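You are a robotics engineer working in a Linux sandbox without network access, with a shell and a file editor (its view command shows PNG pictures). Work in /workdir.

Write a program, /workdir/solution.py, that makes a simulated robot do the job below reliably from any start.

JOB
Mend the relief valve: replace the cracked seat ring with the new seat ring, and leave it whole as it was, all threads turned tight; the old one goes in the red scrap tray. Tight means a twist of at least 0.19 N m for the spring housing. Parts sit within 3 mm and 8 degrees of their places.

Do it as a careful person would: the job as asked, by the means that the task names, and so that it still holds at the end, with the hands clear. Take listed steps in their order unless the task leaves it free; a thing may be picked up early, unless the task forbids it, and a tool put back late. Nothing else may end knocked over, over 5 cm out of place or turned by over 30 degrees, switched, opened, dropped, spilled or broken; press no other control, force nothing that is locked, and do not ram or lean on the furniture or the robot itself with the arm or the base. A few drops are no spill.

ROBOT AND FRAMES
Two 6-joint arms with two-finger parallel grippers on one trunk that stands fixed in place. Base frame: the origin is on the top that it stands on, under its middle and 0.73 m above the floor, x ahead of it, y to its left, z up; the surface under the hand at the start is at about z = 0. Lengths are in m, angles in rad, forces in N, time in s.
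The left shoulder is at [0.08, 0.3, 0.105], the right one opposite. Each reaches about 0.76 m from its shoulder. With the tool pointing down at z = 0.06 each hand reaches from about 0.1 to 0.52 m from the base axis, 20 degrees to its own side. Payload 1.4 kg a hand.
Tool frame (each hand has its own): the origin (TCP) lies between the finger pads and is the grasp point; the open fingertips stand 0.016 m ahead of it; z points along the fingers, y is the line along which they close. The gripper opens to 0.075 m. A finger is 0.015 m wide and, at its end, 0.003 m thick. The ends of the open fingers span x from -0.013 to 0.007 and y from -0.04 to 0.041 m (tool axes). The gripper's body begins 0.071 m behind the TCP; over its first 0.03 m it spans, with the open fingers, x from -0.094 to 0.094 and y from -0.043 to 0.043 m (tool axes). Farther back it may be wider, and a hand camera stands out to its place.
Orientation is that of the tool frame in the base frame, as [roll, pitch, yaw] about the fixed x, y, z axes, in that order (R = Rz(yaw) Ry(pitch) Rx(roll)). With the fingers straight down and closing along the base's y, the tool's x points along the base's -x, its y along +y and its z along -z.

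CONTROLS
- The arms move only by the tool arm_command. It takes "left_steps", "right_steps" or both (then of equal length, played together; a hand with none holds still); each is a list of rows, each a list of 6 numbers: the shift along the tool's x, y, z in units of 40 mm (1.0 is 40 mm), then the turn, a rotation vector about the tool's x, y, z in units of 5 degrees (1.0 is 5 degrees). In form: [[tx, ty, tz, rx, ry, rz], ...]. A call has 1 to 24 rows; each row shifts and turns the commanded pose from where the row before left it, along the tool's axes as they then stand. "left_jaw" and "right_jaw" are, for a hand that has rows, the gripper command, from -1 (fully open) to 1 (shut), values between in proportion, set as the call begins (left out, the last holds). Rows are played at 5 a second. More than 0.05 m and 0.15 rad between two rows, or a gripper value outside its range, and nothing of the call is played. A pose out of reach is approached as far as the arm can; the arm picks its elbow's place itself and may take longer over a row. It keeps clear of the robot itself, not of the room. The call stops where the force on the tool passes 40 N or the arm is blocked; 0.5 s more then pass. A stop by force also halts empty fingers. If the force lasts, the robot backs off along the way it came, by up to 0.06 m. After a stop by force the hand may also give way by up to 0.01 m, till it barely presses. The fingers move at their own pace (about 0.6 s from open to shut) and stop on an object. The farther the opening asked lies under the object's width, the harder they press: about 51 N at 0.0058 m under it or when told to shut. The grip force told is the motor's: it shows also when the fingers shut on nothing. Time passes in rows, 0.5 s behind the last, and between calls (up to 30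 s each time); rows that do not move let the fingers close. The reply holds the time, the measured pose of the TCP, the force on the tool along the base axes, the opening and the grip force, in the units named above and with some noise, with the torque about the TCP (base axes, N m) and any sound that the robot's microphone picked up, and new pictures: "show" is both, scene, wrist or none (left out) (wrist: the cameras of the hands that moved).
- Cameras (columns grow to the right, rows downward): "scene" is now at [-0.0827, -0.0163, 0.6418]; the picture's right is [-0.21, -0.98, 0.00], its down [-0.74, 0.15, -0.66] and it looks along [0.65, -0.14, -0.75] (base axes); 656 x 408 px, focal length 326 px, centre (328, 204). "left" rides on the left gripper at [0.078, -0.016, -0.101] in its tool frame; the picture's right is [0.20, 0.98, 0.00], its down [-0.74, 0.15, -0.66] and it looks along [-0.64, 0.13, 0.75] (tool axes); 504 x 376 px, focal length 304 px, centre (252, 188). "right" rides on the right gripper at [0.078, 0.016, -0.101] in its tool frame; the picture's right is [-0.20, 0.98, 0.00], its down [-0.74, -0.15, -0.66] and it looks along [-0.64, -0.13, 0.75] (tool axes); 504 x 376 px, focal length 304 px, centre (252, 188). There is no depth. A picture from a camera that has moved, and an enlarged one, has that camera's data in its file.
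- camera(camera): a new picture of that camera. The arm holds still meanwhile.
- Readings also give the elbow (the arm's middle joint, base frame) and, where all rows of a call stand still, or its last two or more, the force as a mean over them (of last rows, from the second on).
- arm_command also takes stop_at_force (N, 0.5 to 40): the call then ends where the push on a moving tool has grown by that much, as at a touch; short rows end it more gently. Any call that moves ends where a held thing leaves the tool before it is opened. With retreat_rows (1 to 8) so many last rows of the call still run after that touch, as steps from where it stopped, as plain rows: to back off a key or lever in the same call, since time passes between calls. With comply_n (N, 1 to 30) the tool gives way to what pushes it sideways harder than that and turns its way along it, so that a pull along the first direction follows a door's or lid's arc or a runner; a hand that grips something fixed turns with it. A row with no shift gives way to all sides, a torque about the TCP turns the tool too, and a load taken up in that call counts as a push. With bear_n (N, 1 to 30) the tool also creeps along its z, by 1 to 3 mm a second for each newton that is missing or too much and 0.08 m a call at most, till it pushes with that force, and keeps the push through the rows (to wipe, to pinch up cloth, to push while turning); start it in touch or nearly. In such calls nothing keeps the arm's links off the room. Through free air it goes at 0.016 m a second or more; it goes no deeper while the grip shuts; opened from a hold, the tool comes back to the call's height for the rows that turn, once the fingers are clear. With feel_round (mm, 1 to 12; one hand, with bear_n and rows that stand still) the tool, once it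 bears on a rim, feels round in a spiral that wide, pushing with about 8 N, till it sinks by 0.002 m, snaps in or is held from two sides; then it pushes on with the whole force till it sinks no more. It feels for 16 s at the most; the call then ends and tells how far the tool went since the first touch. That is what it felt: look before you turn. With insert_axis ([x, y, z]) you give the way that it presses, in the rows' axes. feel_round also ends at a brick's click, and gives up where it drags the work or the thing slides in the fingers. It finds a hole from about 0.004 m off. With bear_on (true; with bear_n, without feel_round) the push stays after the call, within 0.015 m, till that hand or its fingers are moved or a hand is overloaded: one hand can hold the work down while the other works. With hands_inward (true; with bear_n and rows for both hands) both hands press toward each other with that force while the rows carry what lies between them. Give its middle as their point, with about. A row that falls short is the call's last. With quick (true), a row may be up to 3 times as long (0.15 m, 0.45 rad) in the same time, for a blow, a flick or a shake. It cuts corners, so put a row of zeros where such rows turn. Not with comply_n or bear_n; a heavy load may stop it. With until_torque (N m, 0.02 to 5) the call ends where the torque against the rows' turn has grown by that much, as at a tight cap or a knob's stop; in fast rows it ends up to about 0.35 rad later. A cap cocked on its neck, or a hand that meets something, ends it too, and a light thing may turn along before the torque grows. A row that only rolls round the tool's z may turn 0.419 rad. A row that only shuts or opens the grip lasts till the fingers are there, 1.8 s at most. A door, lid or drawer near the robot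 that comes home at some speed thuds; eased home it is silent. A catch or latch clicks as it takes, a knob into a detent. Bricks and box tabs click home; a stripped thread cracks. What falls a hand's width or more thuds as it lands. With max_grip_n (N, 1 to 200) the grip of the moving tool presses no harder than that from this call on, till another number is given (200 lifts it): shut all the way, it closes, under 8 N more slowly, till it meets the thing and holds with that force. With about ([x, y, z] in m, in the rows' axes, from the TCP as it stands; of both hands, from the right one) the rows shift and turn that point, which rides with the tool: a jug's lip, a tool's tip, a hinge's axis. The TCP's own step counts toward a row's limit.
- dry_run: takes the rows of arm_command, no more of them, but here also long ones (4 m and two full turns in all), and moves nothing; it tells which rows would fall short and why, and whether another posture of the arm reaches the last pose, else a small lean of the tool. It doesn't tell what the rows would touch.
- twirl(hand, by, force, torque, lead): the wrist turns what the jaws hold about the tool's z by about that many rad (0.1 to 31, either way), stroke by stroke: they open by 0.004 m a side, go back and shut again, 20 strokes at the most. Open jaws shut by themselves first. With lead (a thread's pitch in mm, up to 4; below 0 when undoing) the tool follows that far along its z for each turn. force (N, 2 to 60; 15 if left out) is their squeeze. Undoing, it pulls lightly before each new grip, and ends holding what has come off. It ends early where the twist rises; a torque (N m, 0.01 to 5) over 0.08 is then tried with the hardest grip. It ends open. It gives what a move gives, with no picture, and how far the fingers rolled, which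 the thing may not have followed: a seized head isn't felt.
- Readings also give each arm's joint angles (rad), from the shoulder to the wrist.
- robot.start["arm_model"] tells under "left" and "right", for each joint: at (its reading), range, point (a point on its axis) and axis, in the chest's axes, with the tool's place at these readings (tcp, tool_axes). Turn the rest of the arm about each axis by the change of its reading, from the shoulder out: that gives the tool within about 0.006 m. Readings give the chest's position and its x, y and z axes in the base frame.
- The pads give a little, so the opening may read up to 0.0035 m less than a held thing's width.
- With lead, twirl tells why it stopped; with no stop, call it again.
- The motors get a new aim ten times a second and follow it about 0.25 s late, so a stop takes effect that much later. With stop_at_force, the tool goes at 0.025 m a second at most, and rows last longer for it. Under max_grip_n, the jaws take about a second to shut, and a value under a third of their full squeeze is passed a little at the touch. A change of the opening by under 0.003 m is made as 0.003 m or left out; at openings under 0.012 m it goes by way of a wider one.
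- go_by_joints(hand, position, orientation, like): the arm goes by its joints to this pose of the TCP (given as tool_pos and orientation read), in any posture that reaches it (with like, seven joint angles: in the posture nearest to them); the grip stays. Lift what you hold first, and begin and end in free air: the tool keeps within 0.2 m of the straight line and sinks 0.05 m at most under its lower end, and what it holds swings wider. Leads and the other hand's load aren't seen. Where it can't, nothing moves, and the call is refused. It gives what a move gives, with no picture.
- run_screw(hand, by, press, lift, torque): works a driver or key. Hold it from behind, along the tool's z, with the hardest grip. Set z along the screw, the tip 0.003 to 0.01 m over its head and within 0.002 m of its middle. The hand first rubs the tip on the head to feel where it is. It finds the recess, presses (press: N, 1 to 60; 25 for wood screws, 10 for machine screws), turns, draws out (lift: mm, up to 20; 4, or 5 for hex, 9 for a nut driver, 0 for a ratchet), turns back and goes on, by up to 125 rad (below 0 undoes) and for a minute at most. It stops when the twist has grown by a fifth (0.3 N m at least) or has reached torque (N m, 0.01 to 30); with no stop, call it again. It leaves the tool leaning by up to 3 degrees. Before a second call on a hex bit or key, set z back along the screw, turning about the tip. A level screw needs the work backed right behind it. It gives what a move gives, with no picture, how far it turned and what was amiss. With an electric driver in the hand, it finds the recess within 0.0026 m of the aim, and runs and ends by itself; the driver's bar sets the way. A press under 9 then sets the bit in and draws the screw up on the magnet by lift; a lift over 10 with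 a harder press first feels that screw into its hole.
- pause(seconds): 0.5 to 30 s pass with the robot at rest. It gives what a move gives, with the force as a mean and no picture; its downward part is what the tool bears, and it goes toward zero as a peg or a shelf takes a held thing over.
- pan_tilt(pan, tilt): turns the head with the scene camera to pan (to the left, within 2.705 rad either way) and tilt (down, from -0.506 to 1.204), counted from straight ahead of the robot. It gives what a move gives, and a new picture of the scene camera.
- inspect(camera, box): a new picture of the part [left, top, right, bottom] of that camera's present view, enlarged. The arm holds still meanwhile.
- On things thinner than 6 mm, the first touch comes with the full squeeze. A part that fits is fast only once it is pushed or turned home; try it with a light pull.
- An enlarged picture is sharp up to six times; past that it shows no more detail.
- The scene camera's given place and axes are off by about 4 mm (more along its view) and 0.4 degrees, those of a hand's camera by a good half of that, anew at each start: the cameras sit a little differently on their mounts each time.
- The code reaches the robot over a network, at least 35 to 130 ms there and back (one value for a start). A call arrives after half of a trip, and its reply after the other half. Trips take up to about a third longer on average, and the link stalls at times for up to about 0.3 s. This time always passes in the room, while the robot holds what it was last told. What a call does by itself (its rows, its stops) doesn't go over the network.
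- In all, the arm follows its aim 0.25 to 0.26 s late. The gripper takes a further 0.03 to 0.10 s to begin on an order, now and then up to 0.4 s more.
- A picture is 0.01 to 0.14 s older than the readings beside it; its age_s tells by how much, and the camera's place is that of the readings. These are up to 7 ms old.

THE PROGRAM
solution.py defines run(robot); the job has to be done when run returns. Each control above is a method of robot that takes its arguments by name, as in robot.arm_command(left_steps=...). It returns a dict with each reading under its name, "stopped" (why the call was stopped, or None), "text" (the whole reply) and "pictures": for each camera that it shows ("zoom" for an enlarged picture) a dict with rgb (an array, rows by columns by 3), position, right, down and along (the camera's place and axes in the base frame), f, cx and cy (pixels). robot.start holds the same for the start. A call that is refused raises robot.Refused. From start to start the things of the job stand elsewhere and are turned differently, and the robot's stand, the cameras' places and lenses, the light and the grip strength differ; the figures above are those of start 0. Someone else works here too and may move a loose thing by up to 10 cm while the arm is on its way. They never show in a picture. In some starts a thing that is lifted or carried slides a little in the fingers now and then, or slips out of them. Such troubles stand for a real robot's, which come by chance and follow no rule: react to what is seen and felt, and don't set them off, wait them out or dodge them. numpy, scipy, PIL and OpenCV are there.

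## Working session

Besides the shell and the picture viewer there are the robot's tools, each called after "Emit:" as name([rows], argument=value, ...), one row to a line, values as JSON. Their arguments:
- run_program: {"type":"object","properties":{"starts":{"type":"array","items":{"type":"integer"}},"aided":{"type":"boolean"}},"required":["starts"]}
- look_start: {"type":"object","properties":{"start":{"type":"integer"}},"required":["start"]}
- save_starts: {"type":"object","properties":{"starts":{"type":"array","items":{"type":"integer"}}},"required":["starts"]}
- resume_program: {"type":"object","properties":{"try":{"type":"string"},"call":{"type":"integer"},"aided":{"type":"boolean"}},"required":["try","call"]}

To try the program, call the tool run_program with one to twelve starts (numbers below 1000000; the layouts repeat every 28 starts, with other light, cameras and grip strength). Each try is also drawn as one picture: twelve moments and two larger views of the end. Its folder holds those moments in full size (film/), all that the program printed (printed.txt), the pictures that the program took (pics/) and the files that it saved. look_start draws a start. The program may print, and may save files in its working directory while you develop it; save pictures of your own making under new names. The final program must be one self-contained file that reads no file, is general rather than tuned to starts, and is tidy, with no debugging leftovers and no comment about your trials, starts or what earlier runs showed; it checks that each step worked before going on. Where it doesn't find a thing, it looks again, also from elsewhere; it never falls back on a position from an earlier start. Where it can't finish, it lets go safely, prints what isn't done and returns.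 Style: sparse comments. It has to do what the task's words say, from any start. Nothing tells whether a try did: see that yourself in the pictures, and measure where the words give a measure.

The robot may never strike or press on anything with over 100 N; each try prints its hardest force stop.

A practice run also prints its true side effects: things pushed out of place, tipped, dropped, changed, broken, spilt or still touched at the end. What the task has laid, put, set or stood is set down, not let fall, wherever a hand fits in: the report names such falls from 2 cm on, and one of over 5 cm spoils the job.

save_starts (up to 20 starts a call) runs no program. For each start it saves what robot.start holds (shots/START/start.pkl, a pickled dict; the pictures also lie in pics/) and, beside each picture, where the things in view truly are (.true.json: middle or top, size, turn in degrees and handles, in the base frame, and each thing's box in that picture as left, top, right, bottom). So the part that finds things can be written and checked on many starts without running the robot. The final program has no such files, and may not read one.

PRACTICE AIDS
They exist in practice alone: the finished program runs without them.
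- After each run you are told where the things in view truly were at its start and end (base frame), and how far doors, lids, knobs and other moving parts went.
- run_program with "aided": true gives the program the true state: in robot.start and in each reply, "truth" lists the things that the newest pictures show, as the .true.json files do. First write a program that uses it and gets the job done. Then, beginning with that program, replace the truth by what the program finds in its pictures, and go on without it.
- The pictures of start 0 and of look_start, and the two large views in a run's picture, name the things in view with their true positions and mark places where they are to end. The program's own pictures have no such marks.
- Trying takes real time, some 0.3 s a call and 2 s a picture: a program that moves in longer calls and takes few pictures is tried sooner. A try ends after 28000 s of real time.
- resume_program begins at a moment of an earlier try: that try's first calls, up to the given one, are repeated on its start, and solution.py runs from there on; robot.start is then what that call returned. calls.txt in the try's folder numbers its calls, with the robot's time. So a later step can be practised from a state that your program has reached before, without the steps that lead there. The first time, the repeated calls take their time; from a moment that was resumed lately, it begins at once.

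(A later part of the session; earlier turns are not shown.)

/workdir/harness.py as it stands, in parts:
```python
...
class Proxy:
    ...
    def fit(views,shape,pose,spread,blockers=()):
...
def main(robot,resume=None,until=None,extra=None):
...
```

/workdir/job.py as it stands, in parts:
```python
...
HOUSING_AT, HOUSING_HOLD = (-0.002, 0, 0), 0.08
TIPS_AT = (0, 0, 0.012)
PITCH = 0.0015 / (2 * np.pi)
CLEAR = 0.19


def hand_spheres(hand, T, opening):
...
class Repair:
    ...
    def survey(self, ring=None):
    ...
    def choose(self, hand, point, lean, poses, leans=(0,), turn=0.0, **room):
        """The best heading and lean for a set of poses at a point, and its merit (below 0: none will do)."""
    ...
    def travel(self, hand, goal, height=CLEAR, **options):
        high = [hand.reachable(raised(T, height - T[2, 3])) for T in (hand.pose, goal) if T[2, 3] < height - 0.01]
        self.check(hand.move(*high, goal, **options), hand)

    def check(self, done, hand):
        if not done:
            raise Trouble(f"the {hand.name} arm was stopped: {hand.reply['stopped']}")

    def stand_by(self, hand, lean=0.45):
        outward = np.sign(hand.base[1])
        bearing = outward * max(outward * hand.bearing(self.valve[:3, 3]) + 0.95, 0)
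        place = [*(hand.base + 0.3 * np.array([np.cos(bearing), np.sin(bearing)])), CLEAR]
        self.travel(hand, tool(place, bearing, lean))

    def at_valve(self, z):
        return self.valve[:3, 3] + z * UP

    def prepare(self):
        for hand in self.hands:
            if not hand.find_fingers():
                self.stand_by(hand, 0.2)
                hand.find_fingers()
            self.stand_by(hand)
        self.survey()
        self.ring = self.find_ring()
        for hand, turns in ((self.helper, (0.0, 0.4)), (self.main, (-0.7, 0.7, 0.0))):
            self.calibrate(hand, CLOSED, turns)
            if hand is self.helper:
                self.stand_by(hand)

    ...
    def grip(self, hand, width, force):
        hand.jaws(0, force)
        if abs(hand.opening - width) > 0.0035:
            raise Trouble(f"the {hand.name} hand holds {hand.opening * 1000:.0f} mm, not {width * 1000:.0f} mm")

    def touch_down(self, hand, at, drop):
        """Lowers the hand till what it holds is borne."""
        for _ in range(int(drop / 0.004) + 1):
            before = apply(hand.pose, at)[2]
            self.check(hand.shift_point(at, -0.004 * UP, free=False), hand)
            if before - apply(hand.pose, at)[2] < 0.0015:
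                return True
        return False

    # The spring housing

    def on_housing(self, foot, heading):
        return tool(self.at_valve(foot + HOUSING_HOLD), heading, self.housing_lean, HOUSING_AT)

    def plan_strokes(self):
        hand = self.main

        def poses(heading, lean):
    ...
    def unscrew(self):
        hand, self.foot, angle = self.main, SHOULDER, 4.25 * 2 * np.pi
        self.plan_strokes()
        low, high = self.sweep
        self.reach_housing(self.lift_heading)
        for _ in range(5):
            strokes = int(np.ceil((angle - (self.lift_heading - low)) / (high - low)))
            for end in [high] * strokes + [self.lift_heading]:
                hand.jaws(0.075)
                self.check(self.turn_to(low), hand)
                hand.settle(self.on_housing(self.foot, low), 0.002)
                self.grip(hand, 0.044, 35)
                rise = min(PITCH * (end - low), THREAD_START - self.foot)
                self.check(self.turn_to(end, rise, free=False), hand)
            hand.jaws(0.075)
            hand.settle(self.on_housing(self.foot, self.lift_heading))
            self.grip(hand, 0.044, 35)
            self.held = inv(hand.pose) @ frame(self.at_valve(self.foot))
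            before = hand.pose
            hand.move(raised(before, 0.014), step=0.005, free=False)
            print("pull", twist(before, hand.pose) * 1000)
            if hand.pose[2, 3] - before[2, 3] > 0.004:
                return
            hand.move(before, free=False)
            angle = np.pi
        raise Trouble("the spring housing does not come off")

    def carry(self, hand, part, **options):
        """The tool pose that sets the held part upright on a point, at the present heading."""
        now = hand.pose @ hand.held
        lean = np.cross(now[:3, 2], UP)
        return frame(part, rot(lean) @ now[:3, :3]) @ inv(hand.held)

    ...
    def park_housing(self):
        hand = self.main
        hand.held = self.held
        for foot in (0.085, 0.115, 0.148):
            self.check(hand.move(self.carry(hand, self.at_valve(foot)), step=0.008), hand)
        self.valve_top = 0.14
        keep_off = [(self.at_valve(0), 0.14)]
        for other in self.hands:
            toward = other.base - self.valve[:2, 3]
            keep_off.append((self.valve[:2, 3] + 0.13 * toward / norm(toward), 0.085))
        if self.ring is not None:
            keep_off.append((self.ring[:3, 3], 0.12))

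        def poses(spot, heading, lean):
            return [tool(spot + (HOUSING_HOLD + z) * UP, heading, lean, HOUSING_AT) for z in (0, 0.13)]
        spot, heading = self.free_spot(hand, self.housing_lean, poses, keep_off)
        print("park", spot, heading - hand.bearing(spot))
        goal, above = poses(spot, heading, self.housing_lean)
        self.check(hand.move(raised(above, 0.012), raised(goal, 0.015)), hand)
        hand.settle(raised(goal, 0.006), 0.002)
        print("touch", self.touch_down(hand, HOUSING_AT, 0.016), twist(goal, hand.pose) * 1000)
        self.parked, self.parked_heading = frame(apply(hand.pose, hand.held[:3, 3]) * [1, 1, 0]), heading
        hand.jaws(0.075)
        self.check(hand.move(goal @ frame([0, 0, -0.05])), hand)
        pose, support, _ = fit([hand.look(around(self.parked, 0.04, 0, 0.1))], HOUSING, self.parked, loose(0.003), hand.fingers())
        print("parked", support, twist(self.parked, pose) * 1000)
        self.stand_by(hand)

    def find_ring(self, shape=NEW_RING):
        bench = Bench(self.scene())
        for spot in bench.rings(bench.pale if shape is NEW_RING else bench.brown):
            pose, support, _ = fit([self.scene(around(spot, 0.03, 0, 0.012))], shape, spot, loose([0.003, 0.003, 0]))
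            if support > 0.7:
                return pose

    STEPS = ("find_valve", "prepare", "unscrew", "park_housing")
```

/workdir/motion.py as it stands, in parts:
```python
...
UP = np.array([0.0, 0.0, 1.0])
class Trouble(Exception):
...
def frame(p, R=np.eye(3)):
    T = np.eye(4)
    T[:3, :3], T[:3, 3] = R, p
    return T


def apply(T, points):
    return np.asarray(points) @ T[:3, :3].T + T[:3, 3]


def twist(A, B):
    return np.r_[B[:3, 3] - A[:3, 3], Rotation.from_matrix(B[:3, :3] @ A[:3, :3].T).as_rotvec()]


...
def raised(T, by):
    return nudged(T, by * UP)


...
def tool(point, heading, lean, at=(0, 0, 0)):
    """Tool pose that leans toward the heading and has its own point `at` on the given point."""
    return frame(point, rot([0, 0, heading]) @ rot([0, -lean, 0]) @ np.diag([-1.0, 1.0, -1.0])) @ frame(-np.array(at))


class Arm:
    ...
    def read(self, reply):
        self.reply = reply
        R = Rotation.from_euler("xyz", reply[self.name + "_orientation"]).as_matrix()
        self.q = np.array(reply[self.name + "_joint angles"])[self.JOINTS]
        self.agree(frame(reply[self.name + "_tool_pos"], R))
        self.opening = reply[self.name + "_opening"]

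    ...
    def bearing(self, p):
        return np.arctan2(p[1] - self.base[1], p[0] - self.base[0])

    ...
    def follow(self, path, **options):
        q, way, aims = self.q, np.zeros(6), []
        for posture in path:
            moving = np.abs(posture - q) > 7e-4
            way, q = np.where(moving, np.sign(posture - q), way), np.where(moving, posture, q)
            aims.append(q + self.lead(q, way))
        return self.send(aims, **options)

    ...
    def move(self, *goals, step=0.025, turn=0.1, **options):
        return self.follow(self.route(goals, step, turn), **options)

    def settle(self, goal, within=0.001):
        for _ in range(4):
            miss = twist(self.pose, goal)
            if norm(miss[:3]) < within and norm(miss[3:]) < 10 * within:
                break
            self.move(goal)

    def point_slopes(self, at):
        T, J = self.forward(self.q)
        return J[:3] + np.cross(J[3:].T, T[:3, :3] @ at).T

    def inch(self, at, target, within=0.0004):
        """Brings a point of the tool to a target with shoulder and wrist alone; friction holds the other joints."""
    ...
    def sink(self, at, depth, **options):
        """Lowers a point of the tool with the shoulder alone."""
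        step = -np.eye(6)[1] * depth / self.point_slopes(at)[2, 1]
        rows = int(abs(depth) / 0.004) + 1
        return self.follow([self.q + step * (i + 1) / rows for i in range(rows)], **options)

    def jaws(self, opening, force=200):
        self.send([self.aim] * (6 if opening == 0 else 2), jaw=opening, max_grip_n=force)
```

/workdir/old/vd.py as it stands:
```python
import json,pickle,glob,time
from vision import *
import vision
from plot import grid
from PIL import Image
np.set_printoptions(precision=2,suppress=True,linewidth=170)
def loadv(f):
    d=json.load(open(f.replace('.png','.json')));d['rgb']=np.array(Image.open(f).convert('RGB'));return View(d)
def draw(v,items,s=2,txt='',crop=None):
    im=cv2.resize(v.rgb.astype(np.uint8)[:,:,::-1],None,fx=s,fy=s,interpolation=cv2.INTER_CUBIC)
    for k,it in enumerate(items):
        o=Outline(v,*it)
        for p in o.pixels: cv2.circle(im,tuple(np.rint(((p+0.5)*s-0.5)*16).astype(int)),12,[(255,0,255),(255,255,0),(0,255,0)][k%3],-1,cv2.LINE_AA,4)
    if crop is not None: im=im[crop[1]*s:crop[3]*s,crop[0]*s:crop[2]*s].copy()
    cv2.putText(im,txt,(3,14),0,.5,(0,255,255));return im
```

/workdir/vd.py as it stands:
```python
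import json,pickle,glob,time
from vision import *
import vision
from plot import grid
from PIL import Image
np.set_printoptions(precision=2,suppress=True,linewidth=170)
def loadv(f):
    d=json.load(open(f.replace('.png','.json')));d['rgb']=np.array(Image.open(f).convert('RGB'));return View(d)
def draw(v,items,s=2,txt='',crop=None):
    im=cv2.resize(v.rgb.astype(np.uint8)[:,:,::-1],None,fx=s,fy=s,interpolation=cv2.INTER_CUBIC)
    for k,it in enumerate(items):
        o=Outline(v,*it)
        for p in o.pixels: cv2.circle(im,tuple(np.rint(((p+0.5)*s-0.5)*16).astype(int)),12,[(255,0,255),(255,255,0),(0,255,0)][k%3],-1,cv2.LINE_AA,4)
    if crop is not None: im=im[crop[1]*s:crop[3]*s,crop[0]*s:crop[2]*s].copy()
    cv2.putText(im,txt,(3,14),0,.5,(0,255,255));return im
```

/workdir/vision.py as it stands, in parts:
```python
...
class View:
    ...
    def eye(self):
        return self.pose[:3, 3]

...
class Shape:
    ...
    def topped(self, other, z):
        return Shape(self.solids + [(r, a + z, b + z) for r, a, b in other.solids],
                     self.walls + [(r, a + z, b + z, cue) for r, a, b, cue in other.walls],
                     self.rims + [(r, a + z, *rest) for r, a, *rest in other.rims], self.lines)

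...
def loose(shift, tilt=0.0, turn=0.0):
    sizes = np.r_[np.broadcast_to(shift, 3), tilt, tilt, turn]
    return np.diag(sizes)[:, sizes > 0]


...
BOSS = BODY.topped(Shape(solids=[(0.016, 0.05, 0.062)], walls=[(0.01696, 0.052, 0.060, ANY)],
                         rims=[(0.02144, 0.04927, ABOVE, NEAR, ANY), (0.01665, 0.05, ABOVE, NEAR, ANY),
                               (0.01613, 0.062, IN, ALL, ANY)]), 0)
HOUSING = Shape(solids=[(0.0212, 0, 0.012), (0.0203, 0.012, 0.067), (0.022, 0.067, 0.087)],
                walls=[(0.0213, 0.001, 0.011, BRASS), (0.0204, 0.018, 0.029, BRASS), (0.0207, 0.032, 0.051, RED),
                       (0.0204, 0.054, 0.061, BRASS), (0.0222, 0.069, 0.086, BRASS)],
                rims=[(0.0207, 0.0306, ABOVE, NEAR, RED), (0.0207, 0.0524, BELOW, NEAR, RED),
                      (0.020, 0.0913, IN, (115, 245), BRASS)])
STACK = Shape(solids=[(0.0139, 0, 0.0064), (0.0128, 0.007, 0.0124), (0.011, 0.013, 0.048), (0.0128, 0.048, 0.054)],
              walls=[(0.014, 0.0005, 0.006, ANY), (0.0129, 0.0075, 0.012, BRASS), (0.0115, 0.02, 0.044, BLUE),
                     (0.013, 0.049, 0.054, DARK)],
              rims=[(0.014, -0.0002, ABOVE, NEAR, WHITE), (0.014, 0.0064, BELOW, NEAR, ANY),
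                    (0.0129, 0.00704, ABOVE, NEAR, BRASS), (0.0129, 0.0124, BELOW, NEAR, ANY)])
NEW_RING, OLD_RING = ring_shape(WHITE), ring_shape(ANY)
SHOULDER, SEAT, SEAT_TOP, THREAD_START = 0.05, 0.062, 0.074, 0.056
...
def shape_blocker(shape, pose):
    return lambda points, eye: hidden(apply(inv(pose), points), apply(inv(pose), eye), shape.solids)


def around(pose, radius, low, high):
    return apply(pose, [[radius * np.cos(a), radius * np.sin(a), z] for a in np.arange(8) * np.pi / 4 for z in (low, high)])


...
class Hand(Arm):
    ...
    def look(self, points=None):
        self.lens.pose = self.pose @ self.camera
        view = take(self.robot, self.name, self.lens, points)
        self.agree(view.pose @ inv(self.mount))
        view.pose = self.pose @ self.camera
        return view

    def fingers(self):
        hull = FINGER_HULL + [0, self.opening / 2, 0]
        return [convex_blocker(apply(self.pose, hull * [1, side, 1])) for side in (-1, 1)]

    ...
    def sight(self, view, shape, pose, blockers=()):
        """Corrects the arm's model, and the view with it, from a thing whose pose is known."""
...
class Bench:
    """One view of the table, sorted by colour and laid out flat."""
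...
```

```bash
cd /workdir; python - <<'E'
s=open('/workdir/job.py').read()
s=s.replace(", free=False","")
i=s.index('    def touch_down(');j=s.index('    # The spring housing')
s=s[:i]+'''    def touch_down(self, hand, goal):
        """Lowers the hand from just over the goal till what it holds is borne."""
        for depth in (0.007, 0.013):
            self.check(hand.move(raised(goal, -depth), step=0.004), hand)
            print("touch", twist(goal, hand.pose) * 1000)
            if hand.pose[2, 3] > goal[2, 3] - depth + 0.0035:
                break
        hand.load = 0
        hand.follow([hand.q])

    def see_held(self, hand, shape, view=None, shift=0.002, tilt=0.04):
        """Finds how the part lies between the fingers."""
        pose = hand.pose @ hand.held
        view = view or hand.look(around(pose, 0.03, -0.008, shape.solids[-1][2] + 0.005))
        spread = np.kron(np.eye(2), hand.pose[:3, :3]) @ np.diag([shift, 0.0005, shift, 0.008, tilt, 0.008])
        seen, support, _ = fit([view], shape, pose, spread, hand.fingers())
        if support > 0.5:
            hand.held = inv(hand.pose) @ seen
        print("held", hand.held[:3, 3] * 1000, "axis", hand.held[:3, 2])
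        return support > 0.5

'''+s[j:]
s=s.replace('''            self.held = inv(hand.pose) @ frame(self.at_valve(self.foot))
            before = hand.pose
            hand.move(raised(before, 0.014), step=0.005)
''','''            hand.held, hand.load = inv(hand.pose) @ frame(self.at_valve(self.foot)), HOUSING_WEIGHT
            self.see_held(hand, HOUSING, tilt=0.005)
            before = hand.pose
            hand.move(raised(before, 0.009), step=0.003)
''').replace('''            hand.move(before)
''','''            hand.load = 0
            hand.move(before)
''').replace('''        hand.held = self.held
''','')
s=s.replace('''        hand.settle(raised(goal, 0.006), 0.002)
        print("touch", self.touch_down(hand, HOUSING_AT, 0.016), twist(goal, hand.pose) * 1000)
''','''        self.see_held(hand, HOUSING)
        self.touch_down(hand, self.carry(hand, spot))
''')
s=s.replace("CLEAR = 0.19\n","CLEAR = 0.19\nHOUSING_WEIGHT, STACK_WEIGHT = 3.0, 1.0\n")
s=s.replace('''        self.stand_by(hand)

    def find_ring''','''        self.parked = frame(pose[:3, 3] * [1, 1, 0])
        self.stand_by(hand)

    # The inner parts

    def sight_boss(self, hand, blockers=()):
        view = hand.look(around(self.valve, 0.05, 0.01, 0.085))
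        hand.sight(view, BOSS, self.valve, blockers)
        return view

    def take_from_valve(self, hand, shape, z, hold, width, lean, blockers):
        point = self.at_valve(z + hold)

        def poses(heading, lean):
            T = tool(point, heading, lean, TIPS_AT)
            return [T, raised(T, 0.035), T @ frame([0, 0, -0.05])]
        heading, lean, merit = self.choose(hand, point, lean, poses, (0, 0.15, -0.15), opening=0.05, skip=["valve"])
        print("take", heading - hand.bearing(point), lean, merit)
        goal, _, before = poses(heading, lean)
        self.travel(hand, before, 0.17, jaw=0.05)
        self.sight_boss(hand, blockers)
        self.check(hand.move(raised(goal, 0.004)), hand)
        self.sight_boss(hand, blockers)
        hand.move(goal)
        hand.inch(TIPS_AT, point, 0.0005)
        self.grip(hand, width, 18)
        view = self.sight_boss(hand, blockers)
        hand.held = inv(hand.pose) @ frame(self.at_valve(z))
        self.see_held(hand, shape, shift=0.0005, tilt=0.01)

    def lift_stack(self):
        hand = self.helper
        self.survey()
        blockers = [shape_blocker(OLD_RING.topped(STACK, 0.012), frame(self.at_valve(SEAT)))]
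        self.take_from_valve(hand, STACK, SEAT_TOP, 0.0032, 0.027, 0.6, blockers)
        self.stack_pose, hand.load = hand.pose, STACK_WEIGHT
        self.check(hand.move(raised(hand.pose, 0.03), step=0.006), hand)
        self.valve_top = SEAT_TOP
        self.see_held(hand, STACK)
        self.stand_by(hand, 0.6, 0.14)

    def scrap_old_ring(self):
        hand = self.main
        self.survey()
        tray = self.bench.tray()
        self.take_from_valve(hand, OLD_RING, SEAT, 0.008, 0.0245, 0.3, [shape_blocker(OLD_RING, frame(self.at_valve(SEAT)))])
        self.check(hand.move(raised(hand.pose, 0.025), step=0.006), hand)
        self.valve_top = SEAT

        def poses(heading, lean):
            return [tool(tray[:3, 3] + z * UP, heading, lean, TIPS_AT) for z in (0.055, 0.08)]
        heading, lean, merit = self.choose(hand, tray[:3, 3], 0.3, poses, (0, 0.15, 0.3), opening=0.04)
        print("tray", tray[:3, 3], heading - hand.bearing(tray[:3, 3]), lean, merit)
        self.travel(hand, poses(heading, lean)[1], 0.135)
        seen = Bench(hand.look()).tray()
        print("tray seen", None if seen is None else twist(tray, seen) * 1000)
        goal = tool(tray[:3, 3] + 0.012 * UP, heading, lean, TIPS_AT)
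        self.check(hand.move(raised(goal, 0.012)), hand)
        self.touch_down(hand, goal)
        hand.jaws(0.04)
        self.check(hand.move(raised(goal, 0.05)), hand)
        self.stand_by(hand, height=0.135)

    def pick_new_ring(self):
        hand = self.main
        ring = self.find_ring()
        self.survey(ring)

        def poses(heading, lean):
            T = tool(ring[:3, 3] + 0.0075 * UP, heading, lean, TIPS_AT)
            return [T, T @ frame([0, 0, -0.025]), T @ frame([0, 0, -0.07])]
        heading, lean, merit = self.choose(hand, ring[:3, 3], 0.3, poses, (0, 0.15, -0.15, 0.3), opening=0.042)
        print("pick", ring[:3, 3], heading - hand.bearing(ring[:3, 3]), lean, merit)
        self.travel(hand, poses(heading, lean)[2], 0.135, jaw=0.042)
        for stage, doubt in ((1, 0.004), (0, 0.0015)):
            view = hand.look(around(ring, 0.02 + 3 * doubt, 0, 0.012))
            ring, support, _ = fit([view], NEW_RING, ring, loose([doubt, doubt, 0.0015]), hand.fingers())
            self.check(hand.move(poses(heading, lean)[stage], step=0.01), hand)
        hand.inch(TIPS_AT, ring[:3, 3] + 0.0075 * UP, 0.0006)
        ring, support, _ = fit([hand.look(around(ring, 0.025, 0, 0.012))], NEW_RING, ring, loose(0.001), hand.fingers())
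        hand.held = inv(hand.pose) @ ring
        hand.held[1, 3] = 0
        self.grip(hand, 0.0245, 18)
        self.check(hand.move(raised(hand.pose, 0.02), step=0.01), hand)
        self.see_held(hand, NEW_RING, tilt=0.02)

    def seat(self, hand, shape, z, gap, blockers=()):
        """Sets the held part on the valve's axis, with its foot at z."""
        for attempt in range(3):
            self.check(hand.move(self.carry(hand, self.at_valve(z + gap)), step=0.006), hand)
            for _ in range(4):
                self.sight_boss(hand, [*blockers, shape_blocker(shape, hand.pose @ hand.held)])
                self.see_held(hand, shape, shift=0.001, tilt=0.02)
                at = hand.held[:3, 3]
                slope = hand.point_slopes(at)[:, 1]
                target = self.at_valve(z) + gap * slope / slope[2]
                print("miss", (apply(hand.pose, at) - target) * 1000)
                if norm((apply(hand.pose, at) - target)[:2]) < 0.0006:
                    break
                hand.inch(at, target)
            self.check(hand.sink(at, apply(hand.pose, at)[2] - z + 0.005), hand)
            print("sunk", (apply(hand.pose, at) - self.at_valve(z)) * 1000)
            self.sight_boss(hand, [*blockers, shape_blocker(shape, hand.pose @ hand.held)])
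            self.see_held(hand, shape, shift=0.001, tilt=0.02)
            miss = apply(hand.pose, hand.held[:3, 3]) - self.at_valve(z)
            print("seated", miss * 1000)
            if miss[2] < 0.002:
                hand.load = 0
                hand.follow([hand.q])
                hand.jaws(0.05)
                return
        raise Trouble("does not seat")

    def seat_new_ring(self):
        hand = self.main
        lean = np.arccos(-hand.held[2, 2])
        point = self.at_valve(SEAT + 0.03)
        heading, _, merit = self.choose(hand, point, lean, lambda h, l: [tool(point + z * UP, h, l, TIPS_AT) for z in (0, -0.02)],
                                        opening=0.05, skip=["valve"])
        print("place", heading - hand.bearing(point), lean, merit)
        self.travel(hand, tool(point, heading, lean, TIPS_AT), 0.135)
        self.sight_boss(hand, [shape_blocker(NEW_RING, hand.pose @ hand.held)])
        self.seat(hand, NEW_RING, SEAT, 0.008)
        self.check(hand.move(hand.pose @ frame([0, 0, -0.04]), step=0.01), hand)
        blockers = [shape_blocker(NEW_RING, frame(self.at_valve(SEAT)))]
        view = self.sight_boss(hand, blockers)
        pose, support, _ = fit([view], NEW_RING, frame(self.at_valve(SEAT)), loose(0.002, 0.05), hand.fingers())
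        self.valve_top = SEAT_TOP
        self.stand_by(hand, height=0.135)

    def return_stack(self):
        hand = self.helper
        self.travel(hand, raised(self.stack_pose, 0.03), 0.14)
        blockers = [shape_blocker(NEW_RING, frame(self.at_valve(SEAT)))]
        self.see_held(hand, STACK)
        self.sight_boss(hand, [*blockers, shape_blocker(STACK, hand.pose @ hand.held)])
        self.seat(hand, STACK, SEAT_TOP, 0.009, blockers)
        self.check(hand.move(hand.pose @ frame([0, 0, -0.06]), step=0.01), hand)
        view = self.sight_boss(hand, blockers)
        pose, support, _ = fit([view], STACK, frame(self.at_valve(SEAT_TOP)), loose(0.002, 0.05), hand.fingers())
        self.valve_top = 0.14
        self.stand_by(hand)

    def find_ring''')
s=s.replace('''    def stand_by(self, hand, lean=0.45):''','''    def stand_by(self, hand, lean=0.45, height=CLEAR):''').replace('''np.sin(bearing)])), CLEAR]
        self.travel(hand, tool(place, bearing, lean))''','''np.sin(bearing)])), height]
        self.travel(hand, tool(place, bearing, lean), height)''')
s=s.replace('''"park_housing")''','''"park_housing", "lift_stack", "scrap_old_ring", "pick_new_ring",
             "seat_new_ring", "return_stack")''')
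open('/workdir/job.py','w').write(s)
E
cat > solution.py <<'E'
import sys
sys.path.insert(0,'/workdir')
import harness
def run(robot):
    harness.main(robot)
E
python -c "import job"
```

```text
(no output)
```

Emit:
run_program(starts=[0,1,2,6])

```text
start 0: the program ran to its end; ended at 304 s after 190 calls; force stops 0; side effects: rf button is still touched; picture: runs/023_start0/film.png
truly, at the start (base frame, m): spring housing middle [0.33, -0.02, 0.097], turned -90.0 degrees; scrap top [0.259, -0.209, 0.004], turned -99.0 degrees; small parts board middle [0.34, 0.2, 0.015], turned -90.0 degrees; red scrap tray middle [0.259, -0.209, 0.018], turned -99.0 degrees; hex key set middle [0.54, 0.4, 0.014], turned -80.0 degrees; spring clamp middle [0.369, 0.5, 0.012], turned -20.0 degrees; ear defenders middle [0.42, -0.51, 0.041], turned -78.0 degrees; relief valve leaflet middle [0.572, -0.092, 0.133], turned -87.0 degrees
truly, at the end (base frame, m): new seat ring middle [0.396, -0.013, 0.006], turned -110.0 degrees; valve poppet middle [0.384, 0.029, 0.019], turned -55.0 degrees; spring plate middle [0.372, 0.023, 0.024], turned -46.0 degrees; valve spring middle [0.412, 0.045, 0.011], turned -64.0 degrees; spring housing middle [0.193, 0.015, 0.047], turned 170.0 degrees; cracked seat ring middle [0.266, -0.21, 0.01], turned -113.0 degrees; scrap top [0.262, -0.215, 0.004], turned -99.0 degrees; small parts board middle [0.34, 0.2, 0.015], turned -90.0 degrees; relief valve leaflet middle [0.572, -0.092, 0.133], turned -87.0 degrees; spring clamp middle [0.369, 0.5, 0.012], turned -20.0 degrees; hex key set middle [0.54, 0.4, 0.014], turned -80.0 degrees; red scrap tray middle [0.262, -0.215, 0.018], turned -99.0 degrees
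Traceback (most recent call last):
  File "/workdir/harness.py", line 60, in main
    log('==',st);getattr(J,st)();save(J,st)
                 ~~~~~~~~~~~~~^^
  File "/workdir/job.py", line 354, in pick_new_ring
    self.grip(hand, 0.0245, 18)
    ~~~~~~~~~^^^^^^^^^^^^^^^^^^
  File "/workdir/job.py", line 133, in grip
    raise Trouble(f"the {hand.name} hand holds {hand.opening * 1000:.0f} mm, not {width * 1000:.0f} mm")
motion.Trouble: the right hand holds 0 mm, not 24 mm

start 1: the program ran to its end; ended at 263 s after 156 calls; force stops 0; side effects: rf poppet is still touched; picture: runs/023_start1/film.png
truly, at the start (base frame, m): new seat ring middle [0.235, 0.106, 0.006], turned 126.0 degrees; spring housing middle [0.33, 0.18, 0.097], turned -90.0 degrees; scrap top [0.329, -0.14, 0.004], turned -97.0 degrees; ear defenders middle [0.42, -0.31, 0.041], turned -78.0 degrees; small parts board middle [0.34, 0.4, 0.015], turned -90.0 degrees; red scrap tray middle [0.329, -0.14, 0.018], turned -97.0 degrees; relief valve leaflet middle [0.56, 0.105, 0.133], turned -101.0 degrees; hex key set middle [0.54, 0.6, 0.014], turned -80.0 degrees; spring clamp middle [0.369, 0.7, 0.012], turned -20.0 degrees
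truly, at the end (base frame, m): new seat ring middle [0.235, 0.106, 0.006], turned 126.0 degrees; valve poppet middle [0.356, -0.297, 0.154], turned -152.0 degrees; spring plate middle [0.356, -0.297, 0.139], turned -152.0 degrees; valve spring middle [0.355, -0.297, 0.158], turned -152.0 degrees; spring button middle [0.355, -0.297, 0.182], turned -160.0 degrees; spring housing middle [0.359, 0.053, 0.047], turned -26.0 degrees; cracked seat ring middle [0.33, 0.18, 0.068], turned -94.0 degrees; scrap top [0.329, -0.14, 0.004], turned -97.0 degrees; ear defenders middle [0.42, -0.31, 0.041], turned -78.0 degrees; red scrap tray middle [0.329, -0.14, 0.018], turned -97.0 degrees; small parts board middle [0.34, 0.4, 0.015], turned -90.0 degrees; relief valve leaflet middle [0.56, 0.105, 0.133], turned -101.0 degrees
/job.py", line 317, in scrap_old_ring
    self.take_from_valve(hand, OLD_RING, SEAT, 0.008, 0.0245, 0.3, [shape_blocker(OLD_RING, frame(self.at_valve(SEAT)))])
    ~~~~~~~~~~~~~~~~~~~~^^^^^^^^^^^^^^^^^^^^^^^^^^^^^^^^^^^^^^^^^^^^^^^^^^^^^^^^^^^^^^^^^^^^^^^^^^^^^^^^^^^^^^^^^^^^^^^^^
  File "/workdir/job.py", line 297, in take_from_valve
    self.grip(hand, width, 18)
    ~~~~~~~~~^^^^^^^^^^^^^^^^^
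  File "/workdir/job.py", line 133, in grip
    raise Trouble(f"the {hand.name} hand holds {hand.opening * 1000:.0f} mm, not {width * 1000:.0f} mm")
motion.Trouble: the left hand holds 0 mm, not 24 mm

start 2: the program ran to its end; ended at 258 s after 141 calls; force stops 0; side effects: rf seat old is still touched; rf spring is still touched; rf button is still touched; picture: runs/023_start2/film.png
truly, at the start (base frame, m): new seat ring middle [0.237, -0.038, 0.006], turned -57.0 degrees; spring housing middle [0.33, -0.02, 0.097], turned -90.0 degrees; scrap top [0.356, -0.222, 0.004], turned -104.0 degrees; red scrap tray middle [0.356, -0.222, 0.018], turned -104.0 degrees; small parts board middle [0.34, 0.2, 0.015], turned -90.0 degrees; hex key set middle [0.54, 0.4, 0.014], turned -80.0 degrees; spring clamp middle [0.369, 0.5, 0.012], turned -20.0 degrees; ear defenders middle [0.42, -0.51, 0.041], turned -78.0 degrees; relief valve leaflet middle [0.592, -0.131, 0.133], turned -91.0 degrees; air silencer middle [0.35, 0.705, 0.044], turned -90.0 degrees; wheel valve middle [0.261, 0.713, 0.045], turned -98.0 degrees
truly, at the end (base frame, m): new seat ring middle [0.237, -0.038, 0.006], turned -57.0 degrees; valve poppet middle [0.357, 0.087, 0.013], turned -72.0 degrees; spring plate middle [0.36, 0.087, 0.013], turned -90.0 degrees; valve spring middle [0.354, 0.321, 0.134], turned -43.0 degrees; spring housing middle [0.157, 0.045, 0.047], turned 119.0 degrees; cracked seat ring middle [0.331, -0.02, 0.068], turned -87.0 degrees; scrap top [0.356, -0.222, 0.004], turned -104.0 degrees; small parts board middle [0.34, 0.2, 0.015], turned -90.0 degrees; red scrap tray middle [0.356, -0.222, 0.018], turned -104.0 degrees; spring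 clamp middle [0.369, 0.5, 0.012], turned -20.0 degrees; hex key set middle [0.54, 0.4, 0.014], turned -80.0 degrees; relief valve leaflet middle [0.592, -0.131, 0.133], turned -91.0 degrees
ob.py", line 317, in scrap_old_ring
    self.take_from_valve(hand, OLD_RING, SEAT, 0.008, 0.0245, 0.3, [shape_blocker(OLD_RING, frame(self.at_valve(SEAT)))])
    ~~~~~~~~~~~~~~~~~~~~^^^^^^^^^^^^^^^^^^^^^^^^^^^^^^^^^^^^^^^^^^^^^^^^^^^^^^^^^^^^^^^^^^^^^^^^^^^^^^^^^^^^^^^^^^^^^^^^^
  File "/workdir/job.py", line 297, in take_from_valve
    self.grip(hand, width, 18)
    ~~~~~~~~~^^^^^^^^^^^^^^^^^
  File "/workdir/job.py", line 133, in grip
    raise Trouble(f"the {hand.name} hand holds {hand.opening * 1000:.0f} mm, not {width * 1000:.0f} mm")
motion.Trouble: the right hand holds 29 mm, not 24 mm

start 6: the program ran to its end; ended at 345 s after 194 calls; force stops 0; side effects: rf poppet is still touched; picture: runs/023_start6/film.png
truly, at the start (base frame, m): new seat ring middle [0.227, 0.238, 0.006], turned -133.0 degrees; spring housing middle [0.33, 0.18, 0.097], turned -90.0 degrees; scrap top [0.343, -0.117, 0.004], turned -64.0 degrees; ear defenders middle [0.42, -0.31, 0.041], turned -78.0 degrees; small parts board middle [0.34, 0.4, 0.015], turned -90.0 degrees; red scrap tray middle [0.343, -0.117, 0.018], turned -64.0 degrees; relief valve leaflet middle [0.592, 0.071, 0.133], turned -99.0 degrees; hex key set middle [0.54, 0.6, 0.014], turned -80.0 degrees; spring clamp middle [0.369, 0.7, 0.012], turned -20.0 degrees
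truly, at the end (base frame, m): new seat ring middle [0.19, 0.151, 0.006], turned -137.0 degrees; valve poppet middle [0.364, -0.298, 0.156], turned -148.0 degrees; spring plate middle [0.365, -0.298, 0.141], turned -148.0 degrees; valve spring middle [0.364, -0.298, 0.16], turned -148.0 degrees; spring button middle [0.363, -0.298, 0.183], turned -148.0 degrees; spring housing middle [0.347, 0.044, 0.047], turned -110.0 degrees; cracked seat ring middle [0.341, -0.109, 0.01], turned -119.0 degrees; scrap top [0.343, -0.117, 0.004], turned -64.0 degrees; ear defenders middle [0.42, -0.31, 0.041], turned -78.0 degrees; small parts board middle [0.34, 0.4, 0.015], turned -90.0 degrees; red scrap tray middle [0.343, -0.117, 0.018], turned -64.0 degrees; relief valve leaflet middle [0.592, 0.071, 0.133], turned -99.0 degrees
Traceback (most recent call last):
  File "/workdir/harness.py", line 60, in main
    log('==',st);getattr(J,st)();save(J,st)
                 ~~~~~~~~~~~~~^^
  File "/workdir/job.py", line 354, in pick_new_ring
    self.grip(hand, 0.0245, 18)
    ~~~~~~~~~^^^^^^^^^^^^^^^^^^
  File "/workdir/job.py", line 133, in grip
    raise Trouble(f"the {hand.name} hand holds {hand.opening * 1000:.0f} mm, not {width * 1000:.0f} mm")
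motion.Trouble: the left hand holds 0 mm, not 24 mm
```

```bash
cd /workdir && ls && wc -l motion.py vision.py job.py harness.py && cat motion.py
```

```text
__pycache__
ba.py
dev.py
harness.py
job.py
kin.py
mont.py
mot.py
motion.py
old
ov.py
pics
plot.py
runs
rz.py
shots
solution.py
start0
tmp
vd.py
vision.py
vt.py
  211 motion.py
  368 vision.py
  423 job.py
   65 harness.py
 1067 total
import numpy as np
import cv2
from numpy.linalg import inv, norm
from scipy.ndimage import distance_transform_edt, gaussian_filter
from scipy.spatial import ConvexHull
from scipy.spatial.transform import Rotation

UP = np.array([0.0, 0.0, 1.0])


class Trouble(Exception):
    pass


def rot(v):
    return cv2.Rodrigues(np.asarray(v, float))[0]


def frame(p, R=np.eye(3)):
    T = np.eye(4)
    T[:3, :3], T[:3, 3] = R, p
    return T


def apply(T, points):
    return np.asarray(points) @ T[:3, :3].T + T[:3, 3]


def twist(A, B):
    return np.r_[B[:3, 3] - A[:3, 3], Rotation.from_matrix(B[:3, :3] @ A[:3, :3].T).as_rotvec()]


def nudged(T, step):
    step = np.r_[step, np.zeros(6 - len(step))]
    return frame(T[:3, 3] + step[:3], rot(step[3:]) @ T[:3, :3])


def raised(T, by):
    return nudged(T, by * UP)


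def turned(T, angle, about):
    about = np.r_[about[:2], 0]
    return frame(about, rot(angle * UP)) @ frame(-about) @ T


def tool(point, heading, lean, at=(0, 0, 0)):
    """Tool pose that leans toward the heading and has its own point `at` on the given point."""
    return frame(point, rot([0, 0, heading]) @ rot([0, -lean, 0]) @ np.diag([-1.0, 1.0, -1.0])) @ frame(-np.array(at))


class Arm:
    """Kinematics with a model of the readings' errors, and moves that allow for sag and friction."""
    JOINTS = [0, 1, 3, 4, 5, 6]
    STIFFNESS = np.array([80.0, 80.0, 80.0, 10.0, 10.0, 10.0])
    DRAG, REACH_DRAG = np.array([4.3, 2.0, 9.5, 9.0, 7.3, 5.7]) * 1e-3, np.eye(6)[1] * 0.027

    def __init__(self, robot, name):
        self.robot, self.name = robot, name
        model, chest = robot.start["arm_model"][name], np.array(robot.start["chest position"])
        self.zero, self.limits, self.points, self.axes = (
            np.array(model[k])[self.JOINTS] for k in ("at", "range", "point", "axis"))
        self.points = self.points + chest
        self.axes /= norm(self.axes, axis=1)[:, None]
        self.home = frame(model["tcp"] + chest, Rotation.from_matrix(np.transpose(model["tool_axes"])).as_matrix())
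        self.base = self.points[0, :2]
        self.offsets, self.shift, self.load = np.zeros(6), np.zeros(3), 0.0
        self.read(robot.start)
        self.aim = self.q.copy()

    def read(self, reply):
        self.reply = reply
        R = Rotation.from_euler("xyz", reply[self.name + "_orientation"]).as_matrix()
        self.q = np.array(reply[self.name + "_joint angles"])[self.JOINTS]
        self.agree(frame(reply[self.name + "_tool_pos"], R))
        self.opening = reply[self.name + "_opening"]

    def agree(self, told):
        """Sharpens the joint angles with a reading of the tool's pose."""
        T, J = self.chain(self.q)
        weighted = J.T * np.repeat([100.0, 6.0], 3)
        self.q = self.q + np.linalg.solve(weighted @ J + np.eye(6), weighted @ twist(T, told))

    def chain(self, q):
        R, t, axes, points = np.eye(3), np.zeros(3), [], []
        for axis, point, angle in zip(self.axes, self.points, q - self.zero):
            axes.append(R @ axis)
            points.append(R @ point + t)
            R = R @ rot(axis * angle)
            t = points[-1] - R @ point
        T = frame(t, R) @ self.home
        return T, np.vstack([np.cross(axes, T[:3, 3] - points).T, np.transpose(axes)])

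    def forward(self, q):
        T, J = self.chain(q + self.offsets)
        return frame(self.shift) @ T, J

    @property
    def pose(self):
        return self.forward(self.q)[0]

    def solve(self, T, q=None):
        """Joint angles for a pose, and their distance from the nearest joint limit."""
        if q is None:
            q = self.zero + np.eye(6)[0] * self.axes[0, 2] * self.bearing(T[:3, 3])
        for _ in range(25):
            now, J = self.forward(q)
            miss = twist(now, T)
            if np.abs(miss).max() < 1e-5:
                return q, min((q - self.limits[:, 0]).min(), (self.limits[:, 1] - q).min())
            step = np.linalg.solve(J.T @ J + 1e-6 * np.eye(6), J.T @ miss)
            q = q + step * min(1.0, 0.5 / np.abs(step).max())
        return q, -1.0

    def bearing(self, p):
        return np.arctan2(p[1] - self.base[1], p[0] - self.base[0])

    def reachable(self, T):
        """The pose, leant outward as far as the arm needs to get there."""
        bearing = self.bearing(T[:3, 3])
        for lean in np.arange(8) * 0.08:
            leant = nudged(T, [0, 0, 0, lean * np.sin(bearing), -lean * np.cos(bearing), 0])
            if self.solve(leant)[1] > 0.04:
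                break
        return leant

    def send(self, aims, jaw=None, **options):
        if jaw is not None:
            options[self.name + "_jaw"] = float(np.clip(1 - jaw / 0.0375, -1, 1))
        last, rows = self.chain(self.aim)[0], []
        for aim in aims:
            T = self.chain(aim)[0]
            step = twist(last, T)
            parts = int(max(norm(step[:3]) / 0.049, norm(step[3:]) / 0.149)) + 1
            for i in range(parts):
                R = nudged(last, step * i / parts)[:3, :3]
                rows.append((np.r_[R.T @ step[:3] / 0.04, np.degrees(R.T @ step[3:]) / 5] / parts).tolist())
            last = T
        for first in range(0, len(rows), 24):
            self.read(self.robot.arm_command(**{self.name + "_steps": rows[first:first + 24]}, **options))
            if self.reply["stopped"]:
                self.aim = self.q.copy()
                return False
        self.aim = aims[-1]
        return True

    def lead(self, q, way):
        """How far the motors' aim has to lie past a posture to move each joint its way, or (0) to rest."""
        lever = self.chain(q)[1][2]
        return self.load * lever / self.STIFFNESS + way * (self.DRAG + np.abs(lever[1]) * self.REACH_DRAG)

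    def follow(self, path, **options):
        q, way, aims = self.q, np.zeros(6), []
        for posture in path:
            moving = np.abs(posture - q) > 7e-4
            way, q = np.where(moving, np.sign(posture - q), way), np.where(moving, posture, q)
            aims.append(q + self.lead(q, way))
        return self.send(aims, **options)

    def route(self, goals, step, turn):
        """Postures through the goals; the way curves round the arm's base."""
        path, T = [self.q], self.pose
        for goal in goals:
            swing = self.bearing(goal[:3, 3]) - self.bearing(T[:3, 3])
            way, whole = twist(T, turned(goal, -swing, self.base)), twist(T, goal)
            n = int(max(norm(whole[:3]) / step, norm(whole[3:]) / turn)) + 1
            for s in np.arange(1, n + 1) / n:
                q, margin = self.solve(turned(nudged(T, way * s), swing * s, self.base), path[-1])
                if margin < -0.15:
                    raise Trouble(f"the {self.name} arm cannot reach where it has to go")
                path.append(np.clip(q, self.limits[:, 0] + 0.015, self.limits[:, 1] - 0.015))
            T = goal
        return path[1:]

    def move(self, *goals, step=0.025, turn=0.1, **options):
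        return self.follow(self.route(goals, step, turn), **options)

    def settle(self, goal, within=0.001):
        for _ in range(4):
            miss = twist(self.pose, goal)
            if norm(miss[:3]) < within and norm(miss[3:]) < 10 * within:
                break
            self.move(goal)

    def point_slopes(self, at):
        T, J = self.forward(self.q)
        return J[:3] + np.cross(J[3:].T, T[:3, :3] @ at).T

    def inch(self, at, target, within=0.0004):
        """Brings a point of the tool to a target with shoulder and wrist alone; friction holds the other joints."""
        joints, push = [1, 3, 4], np.zeros(6)
        for self.tries in range(14):
            slopes, turn = self.point_slopes(at)[:, joints], np.zeros(6)
            miss = target - apply(self.pose, at)
            need = np.linalg.solve(slopes, miss)
            turn[joints] = need * (np.abs(need) * norm(slopes, axis=0) > within * np.array([3, 1, 1]))
            if norm(miss[:2]) < within and abs(miss[2]) < 3 * within or not turn.any():
                break
            before, way = self.q, np.sign(turn)
            if not self.send([before + 0.8 * turn + self.lead(before, way) + push * np.abs(way)]):
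                break
            push += 0.4 * (0.8 * turn - (self.q - before)) * np.abs(way)

    def sink(self, at, depth, **options):
        """Lowers a point of the tool with the shoulder alone."""
        step = -np.eye(6)[1] * depth / self.point_slopes(at)[2, 1]
        rows = int(abs(depth) / 0.004) + 1
        return self.follow([self.q + step * (i + 1) / rows for i in range(rows)], **options)

    def jaws(self, opening, force=200):
        self.send([self.aim] * (6 if opening == 0 else 2), jaw=opening, max_grip_n=force)
```

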